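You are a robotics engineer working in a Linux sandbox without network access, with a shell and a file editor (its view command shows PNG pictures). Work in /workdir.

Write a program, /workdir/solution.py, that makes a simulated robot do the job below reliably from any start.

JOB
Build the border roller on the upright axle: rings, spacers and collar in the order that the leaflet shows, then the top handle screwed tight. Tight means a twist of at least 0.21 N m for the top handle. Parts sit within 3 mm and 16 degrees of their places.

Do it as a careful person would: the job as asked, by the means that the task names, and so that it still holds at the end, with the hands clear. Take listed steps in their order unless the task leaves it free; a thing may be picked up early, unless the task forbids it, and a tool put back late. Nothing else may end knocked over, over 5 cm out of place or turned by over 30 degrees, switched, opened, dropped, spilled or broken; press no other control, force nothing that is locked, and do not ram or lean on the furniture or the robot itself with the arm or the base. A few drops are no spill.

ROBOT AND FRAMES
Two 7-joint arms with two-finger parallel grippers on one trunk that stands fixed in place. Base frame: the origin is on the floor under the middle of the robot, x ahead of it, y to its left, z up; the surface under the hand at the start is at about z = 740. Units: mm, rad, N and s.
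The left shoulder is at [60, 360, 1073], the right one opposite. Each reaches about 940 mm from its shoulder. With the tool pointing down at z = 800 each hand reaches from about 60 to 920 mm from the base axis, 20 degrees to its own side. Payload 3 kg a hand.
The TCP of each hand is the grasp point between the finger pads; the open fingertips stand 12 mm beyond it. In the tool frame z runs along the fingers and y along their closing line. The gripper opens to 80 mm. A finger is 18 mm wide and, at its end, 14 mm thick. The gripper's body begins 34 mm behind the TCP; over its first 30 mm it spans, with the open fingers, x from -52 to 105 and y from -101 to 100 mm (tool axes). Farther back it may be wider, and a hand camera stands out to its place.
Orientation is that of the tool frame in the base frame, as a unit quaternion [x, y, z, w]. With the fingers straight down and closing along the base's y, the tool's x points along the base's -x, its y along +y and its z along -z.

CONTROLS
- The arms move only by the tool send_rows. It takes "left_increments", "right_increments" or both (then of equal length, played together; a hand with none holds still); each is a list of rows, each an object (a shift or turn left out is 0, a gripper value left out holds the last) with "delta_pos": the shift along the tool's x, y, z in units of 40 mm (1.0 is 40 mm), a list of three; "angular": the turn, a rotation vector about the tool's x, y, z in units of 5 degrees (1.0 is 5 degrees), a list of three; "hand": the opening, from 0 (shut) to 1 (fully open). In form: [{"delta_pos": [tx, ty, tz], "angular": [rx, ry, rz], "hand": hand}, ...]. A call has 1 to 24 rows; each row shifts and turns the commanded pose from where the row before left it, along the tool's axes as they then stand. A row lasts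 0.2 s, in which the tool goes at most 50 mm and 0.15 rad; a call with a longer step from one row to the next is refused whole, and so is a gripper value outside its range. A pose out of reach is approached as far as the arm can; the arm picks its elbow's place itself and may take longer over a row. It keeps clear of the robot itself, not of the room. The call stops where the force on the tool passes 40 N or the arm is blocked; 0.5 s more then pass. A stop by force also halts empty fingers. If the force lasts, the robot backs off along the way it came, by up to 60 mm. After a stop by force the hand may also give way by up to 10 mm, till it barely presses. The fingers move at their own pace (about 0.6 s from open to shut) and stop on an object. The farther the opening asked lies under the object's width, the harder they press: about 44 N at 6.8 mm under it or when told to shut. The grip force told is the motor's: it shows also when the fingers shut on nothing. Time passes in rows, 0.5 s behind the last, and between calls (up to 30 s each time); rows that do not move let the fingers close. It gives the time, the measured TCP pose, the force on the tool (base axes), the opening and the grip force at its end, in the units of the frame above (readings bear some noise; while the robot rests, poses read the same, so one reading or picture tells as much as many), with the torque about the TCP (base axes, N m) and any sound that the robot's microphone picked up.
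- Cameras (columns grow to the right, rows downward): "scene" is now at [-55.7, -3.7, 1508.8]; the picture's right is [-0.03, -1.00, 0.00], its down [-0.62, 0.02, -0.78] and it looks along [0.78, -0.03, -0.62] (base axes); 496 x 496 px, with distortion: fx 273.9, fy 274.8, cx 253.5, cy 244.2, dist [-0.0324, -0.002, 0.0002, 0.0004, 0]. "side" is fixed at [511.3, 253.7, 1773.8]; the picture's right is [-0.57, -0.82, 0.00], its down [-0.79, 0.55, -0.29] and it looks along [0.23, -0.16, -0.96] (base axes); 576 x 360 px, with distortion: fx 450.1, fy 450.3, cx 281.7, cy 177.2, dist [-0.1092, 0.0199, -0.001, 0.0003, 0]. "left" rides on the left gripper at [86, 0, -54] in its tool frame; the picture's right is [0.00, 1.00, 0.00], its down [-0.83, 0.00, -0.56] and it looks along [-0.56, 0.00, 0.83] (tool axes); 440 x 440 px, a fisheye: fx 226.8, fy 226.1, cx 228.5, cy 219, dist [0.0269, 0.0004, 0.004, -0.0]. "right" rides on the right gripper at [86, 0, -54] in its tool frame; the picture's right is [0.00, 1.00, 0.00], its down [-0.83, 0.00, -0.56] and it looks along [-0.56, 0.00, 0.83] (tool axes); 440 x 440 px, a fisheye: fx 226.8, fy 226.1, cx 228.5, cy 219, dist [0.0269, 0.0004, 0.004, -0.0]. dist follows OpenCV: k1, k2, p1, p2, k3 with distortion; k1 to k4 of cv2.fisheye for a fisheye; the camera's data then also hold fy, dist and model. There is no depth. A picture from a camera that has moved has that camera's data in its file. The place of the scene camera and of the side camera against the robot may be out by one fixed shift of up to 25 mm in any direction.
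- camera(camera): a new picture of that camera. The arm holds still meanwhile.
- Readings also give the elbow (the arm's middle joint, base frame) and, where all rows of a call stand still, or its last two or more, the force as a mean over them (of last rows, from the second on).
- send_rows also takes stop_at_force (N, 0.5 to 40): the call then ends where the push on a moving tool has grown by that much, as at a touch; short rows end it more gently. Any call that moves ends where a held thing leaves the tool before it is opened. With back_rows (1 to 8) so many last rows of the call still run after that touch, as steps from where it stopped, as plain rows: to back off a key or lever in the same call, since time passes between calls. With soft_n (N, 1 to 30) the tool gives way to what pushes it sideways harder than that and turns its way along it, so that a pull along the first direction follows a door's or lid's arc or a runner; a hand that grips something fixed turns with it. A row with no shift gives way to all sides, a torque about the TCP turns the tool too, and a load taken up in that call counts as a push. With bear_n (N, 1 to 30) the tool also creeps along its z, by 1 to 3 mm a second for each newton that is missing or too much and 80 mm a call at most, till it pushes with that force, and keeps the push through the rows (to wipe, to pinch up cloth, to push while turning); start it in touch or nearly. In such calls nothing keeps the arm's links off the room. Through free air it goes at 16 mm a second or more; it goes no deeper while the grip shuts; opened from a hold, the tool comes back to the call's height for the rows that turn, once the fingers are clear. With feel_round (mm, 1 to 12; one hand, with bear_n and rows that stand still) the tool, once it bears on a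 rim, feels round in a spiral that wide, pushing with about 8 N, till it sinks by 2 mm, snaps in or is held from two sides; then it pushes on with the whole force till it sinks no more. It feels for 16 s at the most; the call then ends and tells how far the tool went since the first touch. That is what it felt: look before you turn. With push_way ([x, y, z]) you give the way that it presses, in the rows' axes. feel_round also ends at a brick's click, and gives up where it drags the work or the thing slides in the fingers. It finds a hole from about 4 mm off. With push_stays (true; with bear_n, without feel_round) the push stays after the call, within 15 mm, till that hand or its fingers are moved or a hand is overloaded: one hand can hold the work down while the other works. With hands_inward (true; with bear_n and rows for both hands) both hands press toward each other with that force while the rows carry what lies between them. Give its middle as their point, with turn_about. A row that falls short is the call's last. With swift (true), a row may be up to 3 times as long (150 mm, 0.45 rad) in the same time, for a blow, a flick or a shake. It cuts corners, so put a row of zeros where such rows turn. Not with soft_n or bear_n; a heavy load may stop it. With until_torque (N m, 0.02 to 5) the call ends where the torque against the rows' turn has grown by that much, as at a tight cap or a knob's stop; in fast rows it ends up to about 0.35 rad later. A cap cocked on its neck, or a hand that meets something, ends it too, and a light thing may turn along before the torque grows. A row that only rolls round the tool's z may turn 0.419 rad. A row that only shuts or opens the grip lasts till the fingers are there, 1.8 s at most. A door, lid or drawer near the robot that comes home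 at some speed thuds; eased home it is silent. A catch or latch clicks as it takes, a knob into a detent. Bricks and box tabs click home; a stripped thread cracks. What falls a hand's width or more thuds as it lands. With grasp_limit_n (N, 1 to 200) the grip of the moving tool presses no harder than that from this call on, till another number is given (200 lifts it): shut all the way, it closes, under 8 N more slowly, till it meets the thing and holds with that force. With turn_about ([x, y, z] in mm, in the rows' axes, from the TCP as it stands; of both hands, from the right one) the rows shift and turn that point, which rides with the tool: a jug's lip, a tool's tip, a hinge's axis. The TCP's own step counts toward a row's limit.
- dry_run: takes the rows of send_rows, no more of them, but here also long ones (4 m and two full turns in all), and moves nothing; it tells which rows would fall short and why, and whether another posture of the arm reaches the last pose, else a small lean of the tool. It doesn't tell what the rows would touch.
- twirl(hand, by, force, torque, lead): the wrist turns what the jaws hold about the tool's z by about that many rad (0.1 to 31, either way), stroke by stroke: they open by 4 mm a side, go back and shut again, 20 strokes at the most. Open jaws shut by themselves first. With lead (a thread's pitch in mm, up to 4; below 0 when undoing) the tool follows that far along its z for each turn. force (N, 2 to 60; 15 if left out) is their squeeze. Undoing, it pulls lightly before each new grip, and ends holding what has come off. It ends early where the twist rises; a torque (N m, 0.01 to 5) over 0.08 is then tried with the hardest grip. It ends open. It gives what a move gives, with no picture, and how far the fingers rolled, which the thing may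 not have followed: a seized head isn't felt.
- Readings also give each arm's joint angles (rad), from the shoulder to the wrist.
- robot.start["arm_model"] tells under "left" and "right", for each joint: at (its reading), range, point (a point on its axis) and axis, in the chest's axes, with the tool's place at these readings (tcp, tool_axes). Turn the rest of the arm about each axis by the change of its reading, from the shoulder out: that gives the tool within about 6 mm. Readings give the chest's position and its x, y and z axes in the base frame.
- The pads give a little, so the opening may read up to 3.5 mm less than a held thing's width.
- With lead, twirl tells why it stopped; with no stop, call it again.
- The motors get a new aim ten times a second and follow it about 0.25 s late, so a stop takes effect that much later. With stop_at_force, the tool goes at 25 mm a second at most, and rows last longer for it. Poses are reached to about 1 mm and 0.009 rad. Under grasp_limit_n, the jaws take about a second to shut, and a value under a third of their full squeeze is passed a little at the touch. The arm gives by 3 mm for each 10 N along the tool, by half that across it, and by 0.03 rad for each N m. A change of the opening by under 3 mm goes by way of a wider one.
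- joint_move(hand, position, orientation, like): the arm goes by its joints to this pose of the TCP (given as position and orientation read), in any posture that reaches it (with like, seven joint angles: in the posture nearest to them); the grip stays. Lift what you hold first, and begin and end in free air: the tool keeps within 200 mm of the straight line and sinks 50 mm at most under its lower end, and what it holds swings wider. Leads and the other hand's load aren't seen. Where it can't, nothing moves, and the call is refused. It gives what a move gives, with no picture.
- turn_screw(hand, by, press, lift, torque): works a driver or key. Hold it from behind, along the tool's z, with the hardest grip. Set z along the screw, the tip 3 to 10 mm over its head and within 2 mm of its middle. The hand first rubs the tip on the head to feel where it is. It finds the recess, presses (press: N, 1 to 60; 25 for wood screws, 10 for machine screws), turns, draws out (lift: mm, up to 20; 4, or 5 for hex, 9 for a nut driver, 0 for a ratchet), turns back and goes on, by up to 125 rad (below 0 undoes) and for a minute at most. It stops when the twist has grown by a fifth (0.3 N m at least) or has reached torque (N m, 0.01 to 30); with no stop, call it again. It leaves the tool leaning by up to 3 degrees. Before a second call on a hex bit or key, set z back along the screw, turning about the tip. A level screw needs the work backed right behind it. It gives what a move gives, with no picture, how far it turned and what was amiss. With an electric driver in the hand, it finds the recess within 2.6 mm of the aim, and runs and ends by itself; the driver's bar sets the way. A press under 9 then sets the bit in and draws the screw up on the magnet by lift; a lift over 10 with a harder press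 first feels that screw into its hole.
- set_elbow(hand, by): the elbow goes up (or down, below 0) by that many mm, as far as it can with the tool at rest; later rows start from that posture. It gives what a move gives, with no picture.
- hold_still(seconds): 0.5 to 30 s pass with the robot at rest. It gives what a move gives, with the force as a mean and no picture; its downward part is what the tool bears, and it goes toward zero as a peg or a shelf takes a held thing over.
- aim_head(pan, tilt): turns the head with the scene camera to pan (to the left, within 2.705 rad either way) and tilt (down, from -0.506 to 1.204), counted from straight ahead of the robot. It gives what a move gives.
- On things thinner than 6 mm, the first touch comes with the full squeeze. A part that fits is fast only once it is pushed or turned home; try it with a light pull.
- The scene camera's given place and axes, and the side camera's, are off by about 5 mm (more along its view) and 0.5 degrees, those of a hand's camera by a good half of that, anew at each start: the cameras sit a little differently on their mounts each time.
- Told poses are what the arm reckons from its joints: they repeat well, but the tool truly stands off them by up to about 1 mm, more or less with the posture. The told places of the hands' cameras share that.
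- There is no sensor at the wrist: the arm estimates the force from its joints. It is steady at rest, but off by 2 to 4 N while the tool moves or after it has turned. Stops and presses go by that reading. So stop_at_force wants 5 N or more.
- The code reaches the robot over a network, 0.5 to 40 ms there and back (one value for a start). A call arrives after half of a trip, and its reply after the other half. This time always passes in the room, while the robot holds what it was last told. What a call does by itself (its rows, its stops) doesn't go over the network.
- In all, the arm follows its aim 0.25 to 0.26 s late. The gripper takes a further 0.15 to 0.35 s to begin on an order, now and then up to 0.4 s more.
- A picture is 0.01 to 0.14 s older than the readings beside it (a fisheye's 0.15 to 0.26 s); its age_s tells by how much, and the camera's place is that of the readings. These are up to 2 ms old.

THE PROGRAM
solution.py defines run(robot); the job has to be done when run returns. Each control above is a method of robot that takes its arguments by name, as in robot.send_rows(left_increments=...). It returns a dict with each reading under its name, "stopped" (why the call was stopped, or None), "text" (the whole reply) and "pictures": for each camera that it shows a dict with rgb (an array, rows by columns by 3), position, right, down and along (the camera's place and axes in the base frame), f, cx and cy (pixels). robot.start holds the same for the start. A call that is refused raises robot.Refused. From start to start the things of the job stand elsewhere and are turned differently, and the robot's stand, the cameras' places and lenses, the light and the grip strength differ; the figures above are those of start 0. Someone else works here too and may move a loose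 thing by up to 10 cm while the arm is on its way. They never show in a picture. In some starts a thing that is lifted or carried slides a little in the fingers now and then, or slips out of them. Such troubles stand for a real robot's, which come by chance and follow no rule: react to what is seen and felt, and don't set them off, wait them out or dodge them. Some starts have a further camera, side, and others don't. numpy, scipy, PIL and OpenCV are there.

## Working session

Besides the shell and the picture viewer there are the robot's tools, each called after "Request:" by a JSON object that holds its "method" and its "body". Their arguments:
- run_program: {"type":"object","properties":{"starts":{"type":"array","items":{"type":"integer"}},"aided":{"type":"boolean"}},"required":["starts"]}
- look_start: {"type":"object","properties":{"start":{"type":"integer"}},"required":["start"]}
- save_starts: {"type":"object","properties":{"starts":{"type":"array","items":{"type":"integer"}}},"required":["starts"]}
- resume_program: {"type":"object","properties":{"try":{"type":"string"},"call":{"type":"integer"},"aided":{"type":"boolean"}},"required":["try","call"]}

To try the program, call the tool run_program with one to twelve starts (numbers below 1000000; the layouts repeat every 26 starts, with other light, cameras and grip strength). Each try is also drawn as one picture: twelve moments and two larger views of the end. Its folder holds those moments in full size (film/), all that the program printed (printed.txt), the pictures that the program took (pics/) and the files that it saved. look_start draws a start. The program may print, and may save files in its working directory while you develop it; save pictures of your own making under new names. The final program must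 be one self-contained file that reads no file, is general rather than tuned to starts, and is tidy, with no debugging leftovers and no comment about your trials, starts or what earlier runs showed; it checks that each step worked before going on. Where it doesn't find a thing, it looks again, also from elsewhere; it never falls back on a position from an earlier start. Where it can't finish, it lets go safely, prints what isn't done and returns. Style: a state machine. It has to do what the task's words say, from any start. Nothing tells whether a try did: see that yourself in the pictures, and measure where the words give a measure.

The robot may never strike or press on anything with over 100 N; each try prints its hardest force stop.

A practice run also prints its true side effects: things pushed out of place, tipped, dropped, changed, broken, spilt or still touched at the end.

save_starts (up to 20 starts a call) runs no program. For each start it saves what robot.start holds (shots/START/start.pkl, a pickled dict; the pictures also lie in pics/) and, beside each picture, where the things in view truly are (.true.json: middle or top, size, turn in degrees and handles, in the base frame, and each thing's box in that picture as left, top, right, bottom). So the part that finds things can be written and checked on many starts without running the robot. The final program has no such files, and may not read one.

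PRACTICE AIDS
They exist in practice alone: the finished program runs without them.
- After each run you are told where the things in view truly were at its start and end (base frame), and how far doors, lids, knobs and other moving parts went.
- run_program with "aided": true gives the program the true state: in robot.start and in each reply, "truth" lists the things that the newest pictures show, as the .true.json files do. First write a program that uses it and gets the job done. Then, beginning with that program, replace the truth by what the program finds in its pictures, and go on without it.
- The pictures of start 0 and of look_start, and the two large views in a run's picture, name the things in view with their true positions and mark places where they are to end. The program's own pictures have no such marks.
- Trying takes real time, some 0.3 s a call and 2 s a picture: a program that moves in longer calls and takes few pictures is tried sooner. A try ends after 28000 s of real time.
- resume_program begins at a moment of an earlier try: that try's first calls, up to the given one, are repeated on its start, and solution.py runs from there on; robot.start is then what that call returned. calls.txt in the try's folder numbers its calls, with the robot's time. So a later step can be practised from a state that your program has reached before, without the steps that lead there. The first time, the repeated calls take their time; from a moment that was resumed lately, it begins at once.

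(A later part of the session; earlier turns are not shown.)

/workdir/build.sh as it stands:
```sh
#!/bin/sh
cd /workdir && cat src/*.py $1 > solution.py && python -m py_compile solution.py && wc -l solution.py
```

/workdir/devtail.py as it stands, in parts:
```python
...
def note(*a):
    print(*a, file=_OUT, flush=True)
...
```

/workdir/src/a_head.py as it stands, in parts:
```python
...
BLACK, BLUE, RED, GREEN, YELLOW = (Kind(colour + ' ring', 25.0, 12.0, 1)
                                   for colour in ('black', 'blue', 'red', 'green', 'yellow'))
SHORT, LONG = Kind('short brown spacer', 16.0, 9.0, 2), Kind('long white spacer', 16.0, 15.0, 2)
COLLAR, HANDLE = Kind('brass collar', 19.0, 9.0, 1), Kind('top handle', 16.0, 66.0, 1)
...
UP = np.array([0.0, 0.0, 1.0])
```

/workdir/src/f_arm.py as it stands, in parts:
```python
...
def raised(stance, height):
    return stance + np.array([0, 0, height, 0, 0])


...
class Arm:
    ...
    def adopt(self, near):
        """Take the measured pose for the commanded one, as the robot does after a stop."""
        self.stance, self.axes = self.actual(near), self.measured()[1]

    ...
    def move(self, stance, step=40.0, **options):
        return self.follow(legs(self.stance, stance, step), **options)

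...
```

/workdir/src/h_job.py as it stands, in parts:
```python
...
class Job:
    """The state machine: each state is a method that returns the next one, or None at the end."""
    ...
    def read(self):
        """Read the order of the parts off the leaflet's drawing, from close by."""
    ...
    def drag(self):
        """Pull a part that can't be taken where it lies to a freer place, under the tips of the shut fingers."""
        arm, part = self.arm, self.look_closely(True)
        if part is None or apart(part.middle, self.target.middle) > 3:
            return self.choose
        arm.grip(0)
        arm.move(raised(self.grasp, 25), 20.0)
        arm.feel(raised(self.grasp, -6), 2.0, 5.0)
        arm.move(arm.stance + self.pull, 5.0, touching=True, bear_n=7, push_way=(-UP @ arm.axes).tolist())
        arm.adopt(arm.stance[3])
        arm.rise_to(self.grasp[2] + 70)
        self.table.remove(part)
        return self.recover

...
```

```bash
cd /workdir && (for n in $(seq 0 25); do echo $n; done | xargs -P2 -I{} sh -c 'python mock.py {} 2>&1 | tr "\n" " " | cut -c1-230; echo') ; for n in 0 4 7 11; do python mock.py $n slip move 2>&1 | tr "\n" " " | cut -c1-300; echo; done
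```

```text
Done: the roller is built and its handle is tight. ODD  1 11 parts; time 496 calls 412 worst 17 ('inspect', array([748.,  18., 963.])) infeasible rows 0 drop 68 

Done: the roller is built and its handle is tight. ODD  0 11 parts; time 533 calls 418 worst 16 ('carry', array([849.,  68., 776.])) infeasible rows 0 drop 62 

Done: the roller is built and its handle is tight. ODD  2 11 parts; time 515 calls 416 worst 18 ('carry', array([750., -52., 885.])) infeasible rows 0 drop 70 

Done: the roller is built and its handle is tight. ODD  3 11 parts; time 502 calls 413 worst 16 ('inspect', array([748.,   1., 963.])) infeasible rows 0 drop 62 

Done: the roller is built and its handle is tight. ODD  4 11 parts; time 493 calls 411 worst 12 ('hover', array([886., 101., 827.])) infeasible rows 0 drop 68 

Done: the roller is built and its handle is tight. ODD  5 11 parts; time 533 calls 419 worst 17 ('inspect', array([747.,   1., 963.])) infeasible rows 0 drop 70 

Done: the roller is built and its handle is tight. ODD  6 11 parts; time 504 calls 413 worst 14 ('inspect', array([754.,   3., 964.])) infeasible rows 0 drop 68 

Done: the roller is built and its handle is tight. ODD  7 11 parts; time 500 calls 412 worst 16 ('inspect', array([748.,   1., 963.])) infeasible rows 0 drop 70 

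Done: the roller is built and its handle is tight. ODD  8 11 parts; time 496 calls 411 worst 11 ('carry', array([881., -90., 776.])) infeasible rows 0 drop 68 

Done: the roller is built and its handle is tight. ODD  9 11 parts; time 509 calls 414 worst 16 ('inspect', array([748.,   1., 963.])) infeasible rows 0 drop 62 

Done: the roller is built and its handle is tight. ODD  10 11 parts; time 499 calls 410 worst 16 ('inspect', array([748.,  18., 963.])) infeasible rows 0 drop 68 

Done: the roller is built and its handle is tight. ODD  11 11 parts; time 500 calls 411 worst 16 ('inspect', array([748.,  18., 963.])) infeasible rows 0 drop 70 

Done: the roller is built and its handle is tight. ODD  12 11 parts; time 505 calls 412 worst 17 ('inspect', array([748.,  19., 963.])) infeasible rows 0 drop 70 

Done: the roller is built and its handle is tight. ODD  13 11 parts; time 502 calls 410 worst 18 ('inspect', array([748.,  18., 963.])) infeasible rows 0 drop 68 

Done: the roller is built and its handle is tight. ODD  14 11 parts; time 498 calls 412 worst 18 ('inspect', array([747.,  19., 963.])) infeasible rows 0 drop 68 

Done: the roller is built and its handle is tight. ODD  15 11 parts; time 545 calls 422 worst 18 ('inspect', array([748.,  19., 963.])) infeasible rows 0 drop 68 

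Done: the roller is built and its handle is tight. ODD  16 11 parts; time 543 calls 422 worst 18 ('inspect', array([748.,   1., 963.])) infeasible rows 0 drop 68 

Done: the roller is built and its handle is tight. ODD  17 11 parts; time 508 calls 415 worst 14 ('inspect', array([754.,   3., 964.])) infeasible rows 0 drop 62 

Done: the roller is built and its handle is tight. ODD  18 11 parts; time 496 calls 411 worst 18 ('carry', array([764., -73., 865.])) infeasible rows 0 drop 68 

Done: the roller is built and its handle is tight. ODD  19 11 parts; time 522 calls 419 worst 18 ('carry', array([724.,  59., 852.])) infeasible rows 0 drop 62 

Done: the roller is built and its handle is tight. ODD  20 11 parts; time 547 calls 423 worst 16 ('inspect', array([748.,   1., 963.])) infeasible rows 0 drop 62 

Done: the roller is built and its handle is tight. ODD  21 11 parts; time 504 calls 413 worst 16 ('inspect', array([748.,   1., 963.])) infeasible rows 0 drop 68 

Done: the roller is built and its handle is tight. ODD  22 11 parts; time 509 calls 415 worst 14 ('inspect', array([754.,   2., 964.])) infeasible rows 0 drop 68 

Done: the roller is built and its handle is tight. ODD  23 11 parts; time 506 calls 412 worst 14 ('inspect', array([754.,   3., 964.])) infeasible rows 0 drop 68 

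Done: the roller is built and its handle is tight. ODD  24 11 parts; time 518 calls 417 worst 6 ('carry', array([886., -73., 776.])) infeasible rows 0 drop 68 

Done: the roller is built and its handle is tight. ODD  25 11 parts; time 534 calls 420 worst 17 ('inspect', array([747.,   1., 963.])) infeasible rows 0 drop 68 

Done: the roller is built and its handle is tight. ODD 0:pick>back_off 0:carry>recover 0:choose>search 0 11 parts; time 567 calls 451 worst 16 ('carry', array([849.,  68., 776.])) infeasible rows 0 drop 62 

Done: the roller is built and its handle is tight. ODD 0:pick>back_off 0:carry>recover 0:choose>search 4 11 parts; time 527 calls 443 worst 11 ('carry', array([886., 101., 776.])) infeasible rows 0 drop 68 

Done: the roller is built and its handle is tight. ODD 0:pick>back_off 0:carry>recover 0:choose>search 7 11 parts; time 543 calls 447 worst 13 ('carry', array([ 700., -148.,  775.])) infeasible rows 0 drop 70 

Done: the roller is built and its handle is tight. ODD 0:pick>back_off 0:carry>recover 11 11 parts; time 534 calls 440 worst 13 ('carry', array([ 700., -148.,  775.])) infeasible rows 0 drop 70 
```

```bash
cd /workdir && cat t33.py t29.py; ls runs | tail -40
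```

```text
from dev import *
def table(run,l):
    T=Table(); T.holder=pose_at(777,10,740,0); T.stack=[BLACK,SHORT,BLUE,LONG,RED,LONG,GREEN,SHORT,YELLOW,COLLAR][:l[5][1]]; return T
for run,k,idx in (('018_start17',HANDLE,(59,60,62)),('018_start2',HANDLE,(143,144,145,172)),('018_start18',RED,(47,48,50)),('018_start19',YELLOW,(135,136)),('018_start19',COLLAR,(206,207)),('018_start19',SHORT,(78,79))):
    for i in idx:
        l=load(run)[i]; v=view_of(run,l); T=table(run,l); T.note(v,k); c=np.array([t['centre'] for t in l[4] if kind_of(t)==k and t['centre'][2]<790][0])
        for p in T.loose(k):
            t0=time.time(); g=plan_grasp(T,p); d=plan_drag(T,p)
            print(run[9:],i,k.name[:5],(p.middle-c).round(1),'tilt %.0f trust %.2f'%(np.hypot(*p.pose[4:])/DEGREE,p.trust),'grasp',g and (round(g[0],1),g[1],g[2][2].round()),'drag',d and (round(d[0],1),d[1],(d[2][3:]/DEGREE).round(),d[3][:2].round()),'%.1fs'%(time.time()-t0))
T=table(run,l)
for k in (RED,SHORT):
    print(k.name)
    for x in range(960,690,-15):
        row=''
        for y in range(100,-100,-15):
            p=Part(k,pose_at(x,y,740+k.height),1)
            if Obstacles(T.fixtures(),None).gap(np.array([[x,y,742.]]))<k.radius-14: row+=' #'; continue
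            T.parts=[p]; pl=plan_drag(T,p); row+=' .' if pl is None else ' %x'%min(15,int(pl[0]))
        print(x,row)
from dev import *
T=Table(); T.holder=pose_at(777,10,740,0); T.stack=[BLACK,SHORT,BLUE,LONG]
for k in (RED,SHORT):
    print(k.name)
    for x in range(900,660,-15):
        row=''
        for y in range(130,-120,-15):
            p=Part(k,pose_at(x,y,740+k.height),1)
            if Obstacles(T.fixtures(),None).gap(np.array([[x,y,742.]]))<k.radius-2: row+=' #'; continue
            T.parts=[p]; pl=plan_grasp(T,p); row+=' .' if pl is None else ' %x'%min(15,int(pl[0]))
        print(x,row)
005_start0
006_start0
007_start0
008_start1
009_start0
009_start24
009_start4
010_start2
010_start9
011_start2
012_start2
013_start10
013_start11
013_start12
013_start3
013_start5
013_start6
013_start7
013_start8
014_start3
014_start5
015_start3
015_start5
015_start6
016_start10
016_start11
016_start12
016_start13
016_start14
016_start15
016_start7
016_start8
017_start13
017_start7
018_start1
018_start16
018_start17
018_start18
018_start19
018_start2
```

```bash
cd /workdir && cat > e8.py <<'EOF'


_choose = Job.choose
_E = dict(n=0)
def choose(self):
    kinds = [BLACK, SHORT, LONG, COLLAR, RED, YELLOW]
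    if _E['n'] >= 2 * len(kinds): return None
    k = kinds[_E['n'] // 2]
    self.order = [k] + self.order[1:]
    if _JOB and _E.get('last') == 'recover' or _E.get('tries', 0) > 2:
        _E['n'] += 2; _E['last'] = None; _E['tries'] = 0; return self.choose
    _E['tries'] = _E.get('tries', 0) + 1
    self.misses = 2
    return _choose(self)
choose.state_name = 'choose'; Job.choose = choose
_recover = Job.recover
def recover(self):
    _E['last'] = 'recover'
    r = _recover(self); note('TARGET', self.target.middle, self.pull); return r
recover.state_name = 'recover'; Job.recover = recover
EOF
cat devtail.py e8.py > /tmp/tail.py; ./build.sh /tmp/tail.py
```

```text
1626 solution.py
```

Request:
{"method": "run_program", "body": {"starts": [20,22], "aided": true}}

```text
start 20: the program ran to its end; ended at 188 s after 99 calls; force stops 2, the hardest at 40 N; side effects: none; picture: runs/019_start20/film.png
truly, at the start (base frame, mm): line pattern ring middle [826.0, 268.0, 746.0], turned -88.0 degrees; short spacer middle [608.0, -164.0, 744.0], turned -102.0 degrees; wave pattern ring middle [677.0, -114.0, 746.0], turned -58.0 degrees; long spacer middle [660.0, 296.0, 747.0], turned -14.0 degrees; dot pattern ring middle [804.0, -276.0, 746.0], turned -52.0 degrees; long spacer middle [765.0, -188.0, 747.0], turned 1.0 degrees; diamond pattern ring middle [695.0, 104.0, 746.0], turned 27.0 degrees; short spacer middle [819.0, 105.0, 744.0], turned 54.0 degrees; bar pattern ring middle [607.0, 207.0, 746.0], turned 43.0 degrees; brass collar middle [647.0, -245.0, 744.0], turned 91.0 degrees; top handle middle [899.0, -273.0, 773.0], turned 105.0 degrees; roller axle middle [777.0, 10.0, 845.0], turned -90.0 degrees
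truly, at the end (base frame, mm): line pattern ring middle [815.0, 317.0, 746.0], turned -88.0 degrees; short spacer middle [608.0, -164.0, 744.0], turned -102.0 degrees; wave pattern ring middle [677.0, -114.0, 746.0], turned -58.0 degrees; long spacer middle [660.0, 296.0, 747.0], turned -14.0 degrees; dot pattern ring middle [761.0, -300.0, 746.0], turned -53.0 degrees; long spacer middle [782.0, -182.0, 747.0], turned 1.0 degrees; diamond pattern ring middle [695.0, 104.0, 746.0], turned 27.0 degrees; short spacer middle [835.0, 154.0, 744.0], turned 54.0 degrees; bar pattern ring middle [634.0, 201.0, 746.0], turned 43.0 degrees; brass collar middle [698.0, -231.0, 744.0], turned 91.0 degrees; top handle middle [899.0, -273.0, 773.0], turned 105.0 degrees; roller axle middle [777.0, 10.0, 845.0], turned -90.0 degrees; short bar middle [747.0, -597.0, 756.0], turned 0.0 degrees; long bar middle [747.0, -649.0, 756.0], turned 0.0 degrees; bar rest middle [747.0, -675.0, 746.0], turned -90.0 degrees; short bar middle [747.0, -701.0, 756.0], turned 0.0 degrees
ODD 0:drag>recoverx6

start 22: the program ran to its end; ended at 221 s after 121 calls; force stops 3, the hardest at 40 N; side effects: none; picture: runs/019_start22/film.png
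truly, at the start (base frame, mm): line pattern ring middle [795.0, 261.0, 746.0], turned -102.0 degrees; short spacer middle [785.0, -305.0, 744.0], turned -41.0 degrees; wave pattern ring middle [641.0, -117.0, 746.0], turned -79.0 degrees; long spacer middle [736.0, 328.0, 747.0], turned -38.0 degrees; dot pattern ring middle [723.0, -153.0, 746.0], turned -48.0 degrees; long spacer middle [839.0, -182.0, 747.0], turned -27.0 degrees; diamond pattern ring middle [712.0, 150.0, 746.0], turned 23.0 degrees; short spacer middle [814.0, 160.0, 744.0], turned 22.0 degrees; bar pattern ring middle [664.0, 272.0, 746.0], turned 84.0 degrees; brass collar middle [639.0, -246.0, 744.0], turned 41.0 degrees; top handle middle [669.0, -368.0, 773.0], turned 108.0 degrees; roller axle middle [777.0, 10.0, 845.0], turned -90.0 degrees
truly, at the end (base frame, mm): line pattern ring middle [830.0, 262.0, 746.0], turned -103.0 degrees; short spacer middle [810.0, -305.0, 744.0], turned -41.0 degrees; wave pattern ring middle [641.0, -117.0, 746.0], turned -79.0 degrees; long spacer middle [755.0, 337.0, 747.0], turned -38.0 degrees; dot pattern ring middle [757.0, -135.0, 746.0], turned -48.0 degrees; long spacer middle [839.0, -182.0, 747.0], turned -27.0 degrees; diamond pattern ring middle [712.0, 150.0, 746.0], turned 23.0 degrees; short spacer middle [814.0, 160.0, 744.0], turned 22.0 degrees; bar pattern ring middle [708.0, 260.0, 746.0], turned 84.0 degrees; brass collar middle [690.0, -245.0, 744.0], turned 41.0 degrees; top handle middle [669.0, -368.0, 773.0], turned 108.0 degrees; short bar middle [747.0, -597.0, 756.0], turned 0.0 degrees; roller axle middle [777.0, 10.0, 845.0], turned -90.0 degrees; long bar middle [747.0, -649.0, 756.0], turned 0.0 degrees; border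 roller leaflet middle [1023.0, 150.0, 873.0], turned -106.0 degrees; bar rest middle [747.0, -675.0, 746.0], turned -90.0 degrees
ODD 0:drag>choosex2 0:drag>recoverx6
```

```bash
cd /workdir && for s in 20 22; do grep -v "picture\|parts\|fit_\|find_\|read_" runs/019_start$s/out.txt | awk '/== drag/{f=1} f' | grep -B3 -A1 -E " n1[0-2] " | grep -E "^#" | awk '$7+0<790' | cut -c1-170 | head -40; echo; done
```

```text
#31 t59.1 l n16 [831.8 267.  767. ] h23 l25 F [-0.9, -1.6, 0.1] Tz 0.14 w 0.0 stopped in row 16 (left hand): the force on the tool changed by as muc  
#32 t62.0 l n12 [818.7 319.9 766.9] h23 l25 F [-0.6, -0.4, 7.0] Tz 0.04 w 0.0   
#35 t67.3 l n11 [ 818.6  321.  1013.8] h23 l25 F [-0.1, -1.4, 0.0] Tz 0.01 w 79.6   
#42 t78.8 l n3 [823.1 107.5 787.2] h26 l15 F [-0.4, -0.9, 0.5] Tz -0.04 w 0.0   
#43 t82.4 l n16 [823.6 107.  763.2] h26 l15 F [-0.2, 0.2, 0.1] Tz 0.02 w 0.0 stopped in row 15 (left hand): the force on the tool changed by as muc  
#44 t85.3 l n12 [838.6 159.1 763.1] h26 l15 F [-1.7, -2.0, 8.6] Tz -0.07 w 0.0   
#47 t90.5 l n11 [ 836.8  159.7 1015.5] h26 l15 F [-0.1, 0.4, -0.9] Tz 0.04 w 80.1   
#50 t95.7 l n9 [ 739.5  399.5 1021.7] h-0 l20 F [-0.9, 1.1, -0.1] Tz 0.0 w 80.1   
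#51 t99.4 r n12 [ 768.3 -189.7  840.4] h-32 l25 F [-1.6, -0.3, 0.4] Tz 0.38 w 46.0   
#54 t103.7 r n1 [ 768.1 -190.2  839.9] h-31 l25 F [-0.3, -0.2, -0.1] Tz 0.4 w 0.0   
#55 t104.9 r n3 [ 768.1 -190.6  795.4] h-32 l25 F [-1.4, -0.1, -0.4] Tz 0.18 w 0.0   
#56 t108.4 r n16 [ 769.5 -190.7  769.5] h-32 l25 F [1.7, -0.4, 2.1] Tz 0.03 w 0.0 stopped in row 15 (right hand): the force on the tool changed by as mu  
#57 t109.9 r n11 [ 787.1 -185.   769.7] h-32 l25 F [-0.3, -1.4, 1.4] Tz 0.16 w 14.1 stopped in row 6 (right hand): the force on the tool passed its limit   
#58 t111.3 r n4 [ 787.2 -184.8  839.2] h-32 l25 F [0.8, -0.7, -0.1] Tz 0.04 w 0.0   
#59 t112.8 r n1 [ 787.3 -184.9  839.4] h-32 l25 F [-0.5, -0.9, -0.4] Tz 0.11 w 46.4   
#60 t115.5 r n11 [ 787.8 -185.2 1017.3] h-32 l25 F [1.2, 0.1, 0.2] Tz 0.1 w 80.1   
#66 t126.0 r n1 [ 646.6 -250.6  833.6] h-94 l15 F [0.6, -0.3, -0.4] Tz 0.1 w 0.0   
#67 t127.1 r n3 [ 646.7 -251.1  788. ] h-94 l15 F [0.7, 0.8, 0.1] Tz -0.08 w 0.0   
#68 t130.6 r n16 [ 646.6 -250.6  762.9] h-94 l15 F [-0.1, -0.5, 1.3] Tz 0.14 w 0.0 stopped in row 15 (right hand): the force on the tool changed by as mu  
#69 t133.4 r n11 [ 700.2 -236.7  763.1] h-94 l15 F [-4.4, -1.0, 9.5] Tz 0.12 w 0.0   
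#70 t134.7 r n4 [ 698.6 -237.5  828.9] h-94 l15 F [0.9, -1.1, -1.3] Tz -0.05 w 0.0   
#71 t135.8 r n1 [ 698.8 -236.7  828.6] h-94 l15 F [1.0, -0.6, 0.7] Tz -0.04 w 52.1   
#72 t138.5 r n11 [ 698.7 -237.2 1014.9] h-94 l15 F [1.1, -1.3, -1.3] Tz 0.01 w 80.1   
#78 t149.5 r n1 [ 809.3 -280.7  834.4] h-39 l15 F [-1.7, -0.6, 0.4] Tz 0.21 w 0.0   
#79 t150.6 r n3 [ 808.8 -280.5  790.8] h-39 l15 F [-0.3, -0.7, 1.1] Tz 0.16 w 0.0   
#80 t154.2 r n16 [ 808.9 -281.3  765.7] h-39 l15 F [1.1, 0.9, -1.2] Tz 0.09 w 0.0 stopped in row 16 (right hand): the force on the tool changed by as mu  
#81 t157.0 r n11 [ 762.  -307.3  765.9] h-39 l15 F [3.7, 1.7, 5.8] Tz -0.08 w 0.0   
#82 t158.3 r n4 [ 760.7 -308.4  830.3] h-39 l15 F [0.4, 0.1, -2.8] Tz -0.07 w 0.0   
#83 t159.6 r n1 [ 761.  -308.1  830.8] h-39 l15 F [-0.5, -0.8, -1.3] Tz -0.03 w 63.8   
#84 t162.3 r n11 [ 760.8 -307.3 1017.9] h-39 l15 F [0.1, -0.6, -0.9] Tz -0.01 w 79.6   
#93 t178.8 l n16 [607.7 213.9 766.2] h74 l15 F [1.0, 0.6, 0.7] Tz 0.05 w 0.0 stopped in row 15 (left hand): the force on the tool changed by as muc  
#94 t181.4 l n11 [649.1 201.9 766.3] h74 l15 F [1.7, -0.5, 1.1] Tz 0.03 w 14.1 stopped in row 11 (left hand): the force on the tool passed its limit   
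#97 t186.9 l n11 [ 649.1  202.3 1016.7] h74 l15 F [0.7, -0.5, -0.8] Tz -0.04 w 80.1   

#48 t88.2 l n16 [797.8 264.4 765.6] h23 l25 F [0.8, 0.3, 0.3] Tz 0.11 w 0.0 stopped in row 16 (left hand): the force on the tool changed by as muc  
#49 t90.8 l n11 [843.8 264.1 765.5] h22 l25 F [-0.9, 0.9, 1.8] Tz -0.05 w 0.0 stopped in row 11 (left hand): the force on the tool passed its limit   
#52 t96.1 l n11 [ 844.   263.8 1016.7] h22 l25 F [-0.7, 1.0, 0.0] Tz -0.15 w 80.0   
#59 t107.6 r n1 [ 790.3 -307.3  833.2] h-11 l15 F [-5.0, 1.9, -1.7] Tz 0.04 w 0.0   
#60 t108.7 r n3 [ 790.5 -307.5  787.8] h-11 l15 F [-3.5, 1.7, 0.5] Tz 0.05 w 0.0   
#61 t112.4 r n16 [ 790.2 -307.   763.3] h-11 l15 F [-0.5, -0.2, -1.8] Tz -0.16 w 0.0 stopped in row 16 (right hand): the force on the tool changed by as mu  
#62 t114.1 r n11 [ 814.1 -307.2  763.4] h-11 l15 F [-1.4, -0.1, -1.4] Tz -0.26 w 0.0 stopped in row 7 (right hand): the force on the tool passed its limit   
#63 t115.4 r n4 [ 813.7 -307.3  831.4] h-11 l15 F [0.0, -0.3, -2.7] Tz -0.19 w 0.0   
#64 t116.7 r n1 [ 814.2 -307.4  832.9] h-11 l15 F [-0.7, 0.2, -2.9] Tz -0.13 w 46.0   
#65 t119.4 r n11 [ 814.3 -307.4 1017.4] h-11 l15 F [-1.2, 0.0, -2.0] Tz -0.22 w 79.8   
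#74 t136.9 l n16 [735.1 335.  767.9] h87 l15 F [-0.9, 0.1, 0.0] Tz -0.14 w 0.0 stopped in row 16 (left hand): the force on the tool changed by as muc  
#75 t138.6 l n11 [755.6 345.7 767.8] h87 l15 F [1.1, -1.0, 2.2] Tz -0.29 w 0.0 stopped in row 6 (left hand): the force on the tool passed its limit a  
#78 t143.9 l n11 [ 755.5  345.3 1016.5] h87 l15 F [1.1, 0.3, -0.8] Tz -0.19 w 79.8   
#88 t160.9 r n1 [ 641.8 -249.3  833.2] h-49 l15 F [-0.3, 0.4, -1.2] Tz -0.12 w 0.0   
#89 t162.0 r n3 [ 642.4 -248.8  788.5] h-49 l15 F [0.7, 0.1, -1.0] Tz -0.23 w 0.0   
#90 t165.7 r n16 [ 642.1 -249.2  763.1] h-49 l15 F [-0.2, -1.0, -1.2] Tz 0.3 w 0.0 stopped in row 16 (right hand): the force on the tool changed by as mu  
#91 t168.3 r n11 [ 697.8 -248.2  763.1] h-49 l15 F [-0.9, 0.6, 5.4] Tz 0.08 w 0.0   
#92 t169.7 r n4 [ 697.2 -249.8  830.7] h-49 l15 F [-0.4, -0.1, 0.1] Tz 0.02 w 0.0   
#93 t170.8 r n1 [ 697.2 -249.9  831.2] h-49 l15 F [-0.3, 0.1, 0.0] Tz -0.03 w 51.4   
#94 t173.5 r n11 [ 697.7 -249.4 1016.1] h-49 l15 F [0.1, -0.7, -0.6] Tz 0.0 w 79.6   
#100 t182.2 r n1 [ 724.8 -156.5  835.2] h-57 l15 F [-0.7, -0.7, -0.4] Tz 0.1 w 0.0   
#101 t183.3 r n3 [ 725.  -156.1  790.8] h-57 l15 F [0.9, -0.7, -0.4] Tz 0.15 w 0.0   
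#102 t186.7 r n16 [ 724.8 -156.7  766.4] h-58 l15 F [-1.0, 0.6, 1.0] Tz 0.06 w 0.0 stopped in row 15 (right hand): the force on the tool changed by as mu  
#103 t189.4 r n11 [ 772.  -129.4  766.1] h-58 l15 F [-5.0, -1.5, 6.4] Tz -0.16 w 0.0   
#104 t190.7 r n4 [ 772.2 -128.8  834.1] h-58 l15 F [-1.0, -1.7, 1.3] Tz -0.19 w 0.0   
#105 t192.0 r n1 [ 772.5 -128.8  834. ] h-58 l15 F [-0.9, -0.1, 1.2] Tz -0.07 w 64.5   
#106 t194.7 r n11 [ 772.9 -127.8 1015.6] h-58 l15 F [-0.5, 0.3, 0.7] Tz -0.17 w 80.0   
#109 t200.1 r n10 [ 740.5 -399.7 1021.3] h-0 l20 F [-1.1, 0.0, -0.4] Tz 0.06 w 80.0   
#115 t212.1 l n16 [664.4 275.7 765.1] h66 l15 F [0.4, 1.6, 0.0] Tz 0.1 w 0.0 stopped in row 15 (left hand): the force on the tool changed by as muc  
#116 t214.8 l n11 [718.6 261.6 764.7] h66 l15 F [-0.6, 2.3, 8.5] Tz -0.19 w 0.0   
#119 t220.1 l n11 [ 718.4  261.3 1015.2] h66 l15 F [0.8, 2.1, 0.3] Tz -0.35 w 80.0   
```

```bash
cd /workdir && python - <<'EOF'
import re
p='src/h_job.py'; s=open(p).read()
s=s.replace("""        arm.move(arm.stance + self.pull, 5.0, touching=True, bear_n=7, push_way=(-UP @ arm.axes).tolist())
        arm.adopt(arm.stance[3])
""","""        arm.move(raised(arm.stance, -2), touching=True)
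        arm.move(arm.stance + self.pull, 4.0, touching=True, stop_at_force=15)
""")
open(p,'w').write(s)
EOF
cat devtail.py e8.py > /tmp/tail.py; ./build.sh /tmp/tail.py
```

```text
1626 solution.py
```

Request:
{"method": "run_program", "body": {"starts": [20,22], "aided": true}}

```text
start 20: the program ran to its end; ended at 195 s after 108 calls; force stops 0; side effects: none; picture: runs/020_start20/film.png
truly, at the start (base frame, mm): line pattern ring middle [826.0, 268.0, 746.0], turned -88.0 degrees; short spacer middle [608.0, -164.0, 744.0], turned -102.0 degrees; wave pattern ring middle [677.0, -114.0, 746.0], turned -58.0 degrees; long spacer middle [660.0, 296.0, 747.0], turned -14.0 degrees; dot pattern ring middle [804.0, -276.0, 746.0], turned -52.0 degrees; long spacer middle [765.0, -188.0, 747.0], turned 1.0 degrees; diamond pattern ring middle [695.0, 104.0, 746.0], turned 27.0 degrees; short spacer middle [819.0, 105.0, 744.0], turned 54.0 degrees; bar pattern ring middle [607.0, 207.0, 746.0], turned 43.0 degrees; brass collar middle [647.0, -245.0, 744.0], turned 91.0 degrees; top handle middle [899.0, -273.0, 773.0], turned 105.0 degrees; roller axle middle [777.0, 10.0, 845.0], turned -90.0 degrees
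truly, at the end (base frame, mm): line pattern ring middle [819.0, 308.0, 746.0], turned -89.0 degrees; short spacer middle [608.0, -164.0, 744.0], turned -102.0 degrees; wave pattern ring middle [677.0, -114.0, 746.0], turned -58.0 degrees; long spacer middle [660.0, 296.0, 747.0], turned -14.0 degrees; dot pattern ring middle [772.0, -294.0, 746.0], turned -52.0 degrees; long spacer middle [815.0, -174.0, 747.0], turned 1.0 degrees; diamond pattern ring middle [695.0, 104.0, 746.0], turned 27.0 degrees; short spacer middle [832.0, 157.0, 744.0], turned 54.0 degrees; bar pattern ring middle [608.0, 207.0, 746.0], turned 43.0 degrees; brass collar middle [695.0, -233.0, 744.0], turned 91.0 degrees; top handle middle [899.0, -273.0, 773.0], turned 105.0 degrees; short bar middle [747.0, -597.0, 756.0], turned 0.0 degrees; roller axle middle [777.0, 10.0, 845.0], turned -90.0 degrees; long bar middle [747.0, -649.0, 756.0], turned 0.0 degrees; bar rest middle [747.0, -675.0, 746.0], turned -90.0 degrees; short bar middle [747.0, -701.0, 756.0], turned 0.0 degrees
ODD 0:drag>choose 0:drag>recoverx6

start 22: the program ran to its end; ended at 198 s after 113 calls; force stops 1, the hardest at 40 N; side effects: none; picture: runs/020_start22/film.png
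truly, at the start (base frame, mm): line pattern ring middle [795.0, 261.0, 746.0], turned -102.0 degrees; short spacer middle [785.0, -305.0, 744.0], turned -41.0 degrees; wave pattern ring middle [641.0, -117.0, 746.0], turned -79.0 degrees; long spacer middle [736.0, 328.0, 747.0], turned -38.0 degrees; dot pattern ring middle [723.0, -153.0, 746.0], turned -48.0 degrees; long spacer middle [839.0, -182.0, 747.0], turned -27.0 degrees; diamond pattern ring middle [712.0, 150.0, 746.0], turned 23.0 degrees; short spacer middle [814.0, 160.0, 744.0], turned 22.0 degrees; bar pattern ring middle [664.0, 272.0, 746.0], turned 84.0 degrees; brass collar middle [639.0, -246.0, 744.0], turned 41.0 degrees; top handle middle [669.0, -368.0, 773.0], turned 108.0 degrees; roller axle middle [777.0, 10.0, 845.0], turned -90.0 degrees
truly, at the end (base frame, mm): line pattern ring middle [831.0, 262.0, 746.0], turned -101.0 degrees; short spacer middle [837.0, -306.0, 744.0], turned -41.0 degrees; wave pattern ring middle [641.0, -117.0, 746.0], turned -79.0 degrees; long spacer middle [769.0, 346.0, 747.0], turned -38.0 degrees; dot pattern ring middle [735.0, -148.0, 746.0], turned -48.0 degrees; long spacer middle [839.0, -182.0, 747.0], turned -27.0 degrees; diamond pattern ring middle [712.0, 150.0, 746.0], turned 23.0 degrees; short spacer middle [814.0, 160.0, 744.0], turned 22.0 degrees; bar pattern ring middle [664.0, 271.0, 746.0], turned 84.0 degrees; brass collar middle [687.0, -245.0, 744.0], turned 41.0 degrees; top handle middle [669.0, -368.0, 773.0], turned 108.0 degrees; short bar middle [747.0, -597.0, 756.0], turned 0.0 degrees; roller axle middle [777.0, 10.0, 845.0], turned -90.0 degrees; long bar middle [747.0, -649.0, 756.0], turned 0.0 degrees; bar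 rest middle [747.0, -675.0, 746.0], turned -90.0 degrees; short bar middle [747.0, -701.0, 756.0], turned 0.0 degrees
ODD 0:drag>choosex2 0:drag>recoverx6
```

```bash
cd /workdir && for s in 20 22; do grep -E "^#.* n1[45] |^#.* n16 " -A1 runs/020_start$s/out.txt | grep -E "^#.* w [0-9]\.|^#.* w [12][0-9]\." | cut -c1-150 ; echo; done
```

```text
#34 t61.8 l n16 [828.2 269.1 766.8] h23 l25 F [-1.1, 0.1, 1.0] Tz -0.02 w 0.0 stopped in row 14 (left hand): the force on the tool changed by as muc  
#35 t62.5 l n1 [829.4 268.6 766.9] h23 l25 F [-1.9, 0.8, 3.9] Tz -0.07 w 0.0   
#36 t65.8 l n14 [814.6 323.6 766.9] h23 l25 F [0.8, -0.3, 4.0] Tz -0.09 w 0.0   
#37 t67.1 l n4 [813.8 322.3 837. ] h23 l25 F [1.0, 0.1, -0.2] Tz 0.01 w 0.0   
#47 t85.2 l n16 [822.9 106.6 763.4] h26 l15 F [-0.2, 1.3, 0.8] Tz 0.04 w 0.0 stopped in row 16 (left hand): the force on the tool changed by as muc  
#48 t85.9 l n1 [822.7 107.  763.2] h26 l15 F [1.1, 0.8, 2.8] Tz -0.01 w 0.0   
#49 t89.2 l n14 [836.9 161.  763.3] h26 l15 F [-1.0, -1.4, 4.7] Tz -0.03 w 0.0   
#50 t90.5 l n4 [836.2 161.  831.1] h26 l15 F [0.1, -0.3, -1.8] Tz 0.01 w 0.0   
#61 t112.5 r n16 [ 768.8 -190.3  769.6] h-31 l25 F [-0.6, 0.1, 0.8] Tz 0.14 w 0.0 stopped in row 16 (right hand): the force on the tool changed by as 
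#62 t113.2 r n1 [ 769.1 -190.4  769.5] h-31 l25 F [-0.5, -0.5, 3.9] Tz 0.16 w 0.0   
#63 t116.5 r n14 [ 820.9 -176.4  769.5] h-31 l25 F [-1.4, -1.2, 2.5] Tz -0.17 w 0.0   
#64 t117.8 r n4 [ 821.  -176.9  840.9] h-31 l25 F [0.5, 0.9, -0.6] Tz -0.27 w 0.0   
#74 t136.7 r n16 [ 647.  -250.5  762.9] h-94 l15 F [0.0, -1.6, -0.5] Tz 0.08 w 0.0 stopped in row 15 (right hand): the force on the tool changed by as
#75 t137.4 r n1 [ 647.1 -250.5  762.9] h-94 l15 F [-1.2, -1.7, 3.9] Tz 0.11 w 0.0   
#76 t140.7 r n14 [ 699.4 -237.2  763. ] h-94 l15 F [-3.9, -1.3, 6.4] Tz -0.16 w 0.0   
#77 t142.1 r n4 [ 699.1 -237.2  832.9] h-94 l15 F [-0.1, 0.9, 0.2] Tz -0.19 w 0.0   
#87 t161.6 r n16 [ 809.1 -281.3  765.8] h-39 l15 F [0.5, -1.5, 1.2] Tz 0.23 w 0.0 stopped in row 15 (right hand): the force on the tool changed by as 
#88 t162.3 r n1 [ 809.1 -281.3  765.8] h-39 l15 F [-1.7, -2.0, 4.4] Tz 0.27 w 0.0   
#89 t165.6 r n14 [ 761.6 -308.   766. ] h-39 l15 F [3.9, 1.7, 2.7] Tz -0.12 w 0.0   
#90 t167.0 r n4 [ 760.5 -308.8  835.8] h-39 l15 F [-0.3, 0.8, -2.7] Tz -0.31 w 0.0   
#101 t187.3 l n16 [607.5 213.9 766.4] h74 l15 F [-1.1, -1.8, 0.0] Tz 0.02 w 0.0 stopped in row 15 (left hand): the force on the tool changed by as muc
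#102 t188.0 l n1 [607.5 213.9 766.3] h74 l15 F [-2.8, -0.6, 4.5] Tz 0.01 w 0.0   
#103 t189.1 l n14 [610.8 212.4 766.4] h74 l15 F [0.2, -1.2, 3.4] Tz 0.07 w 0.0 stopped in row 3 (left hand): the force on the tool changed by as much 
#104 t190.4 l n4 [610.2 213.1 833.2] h74 l15 F [0.2, 1.2, 0.2] Tz -0.01 w 0.0   

#34 t59.8 l n16 [797.8 262.6 765.6] h22 l25 F [-1.3, -0.3, -0.3] Tz 0.25 w 0.0 stopped in row 16 (left hand): the force on the tool changed by as muc 
#35 t60.5 l n1 [797.9 262.7 765.5] h22 l25 F [-2.6, -1.1, 3.4] Tz 0.22 w 0.0   
#36 t63.8 l n14 [852.2 262.6 765.5] h22 l25 F [-2.9, -0.1, 4.8] Tz -0.16 w 0.0   
#37 t65.1 l n4 [852.6 263.2 836.3] h22 l25 F [-0.4, -0.1, -0.6] Tz -0.37 w 0.0   
#48 t85.2 r n16 [ 790.6 -307.9  763.2] h-11 l15 F [-0.6, 0.0, -0.3] Tz -0.02 w 0.0 stopped in row 16 (right hand): the force on the tool changed by as
#49 t85.9 r n1 [ 791.  -307.5  763.1] h-11 l15 F [-0.3, -0.7, 2.4] Tz 0.02 w 0.0   
#50 t89.2 r n14 [ 845.2 -308.8  763.2] h-11 l15 F [-2.1, -0.3, 4.8] Tz -0.19 w 0.0   
#51 t90.5 r n4 [ 845.1 -309.6  832.5] h-11 l15 F [0.9, 0.9, -1.3] Tz -0.18 w 0.0   
#62 t111.4 l n16 [735.9 335.3 767.7] h87 l16 F [0.4, 0.7, -1.3] Tz -0.04 w 0.0 stopped in row 16 (left hand): the force on the tool changed by as muc 
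#63 t112.1 l n1 [735.6 335.2 767.7] h87 l16 F [0.6, 0.3, 2.3] Tz -0.15 w 0.0   
#64 t115.1 l n14 [771.4 355.5 767.8] h87 l15 F [-1.4, -0.8, 1.0] Tz -0.07 w 0.0 stopped in row 13 (left hand): the force on the tool passed its limit 
#65 t116.5 l n4 [771.4 355.2 839.1] h87 l15 F [-0.3, -0.8, -0.2] Tz -0.22 w 0.0   
#79 t142.6 r n16 [ 642.7 -249.5  763.4] h-49 l15 F [1.0, -1.0, -1.0] Tz -0.12 w 0.0 stopped in row 15 (right hand): the force on the tool changed by a
#80 t143.3 r n1 [ 642.8 -249.5  763.3] h-49 l15 F [-0.3, -1.8, 2.5] Tz -0.14 w 0.0   
#81 t146.6 r n14 [ 698.4 -248.8  763.3] h-49 l15 F [-1.6, 1.5, 5.3] Tz -0.08 w 0.0   
#82 t147.9 r n4 [ 698.1 -249.5  833. ] h-49 l15 F [1.2, 0.4, 0.1] Tz -0.19 w 0.0   
#92 t164.6 r n16 [ 725.2 -155.4  766.1] h-57 l15 F [0.1, -0.9, 0.0] Tz 0.23 w 0.0 stopped in row 15 (right hand): the force on the tool changed by as 
#93 t165.3 r n1 [ 725.3 -155.5  766.1] h-57 l15 F [-0.3, -0.4, 2.7] Tz 0.16 w 0.0   
#94 t167.4 r n14 [ 745.1 -144.6  766.2] h-57 l15 F [-1.9, 0.1, 3.5] Tz -0.16 w 0.0 stopped in row 8 (right hand): the force on the tool changed by as 
#95 t168.7 r n4 [ 745.2 -144.8  833.9] h-57 l15 F [0.2, 0.2, 0.6] Tz -0.27 w 0.0   
#106 t189.7 l n16 [665.9 275.9 765. ] h67 l15 F [0.4, 0.3, -1.5] Tz -0.16 w 0.0 stopped in row 16 (left hand): the force on the tool changed by as muc
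#107 t190.3 l n1 [665.7 276.1 765. ] h67 l15 F [1.6, 0.9, 2.1] Tz -0.15 w 0.0   
#108 t191.3 l n14 [667.9 275.2 765.1] h67 l15 F [-1.6, -0.7, 5.4] Tz -0.09 w 0.0 stopped in row 2 (left hand): the force on the tool changed by as muc
#109 t192.6 l n4 [666.9 275.3 834.3] h67 l15 F [0.8, 0.0, 0.0] Tz -0.1 w 0.0   
```

```bash
cd /workdir; cat devtail.py e7.py > /tmp/tail.py; ./build.sh /tmp/tail.py
```

```text
1663 solution.py
```

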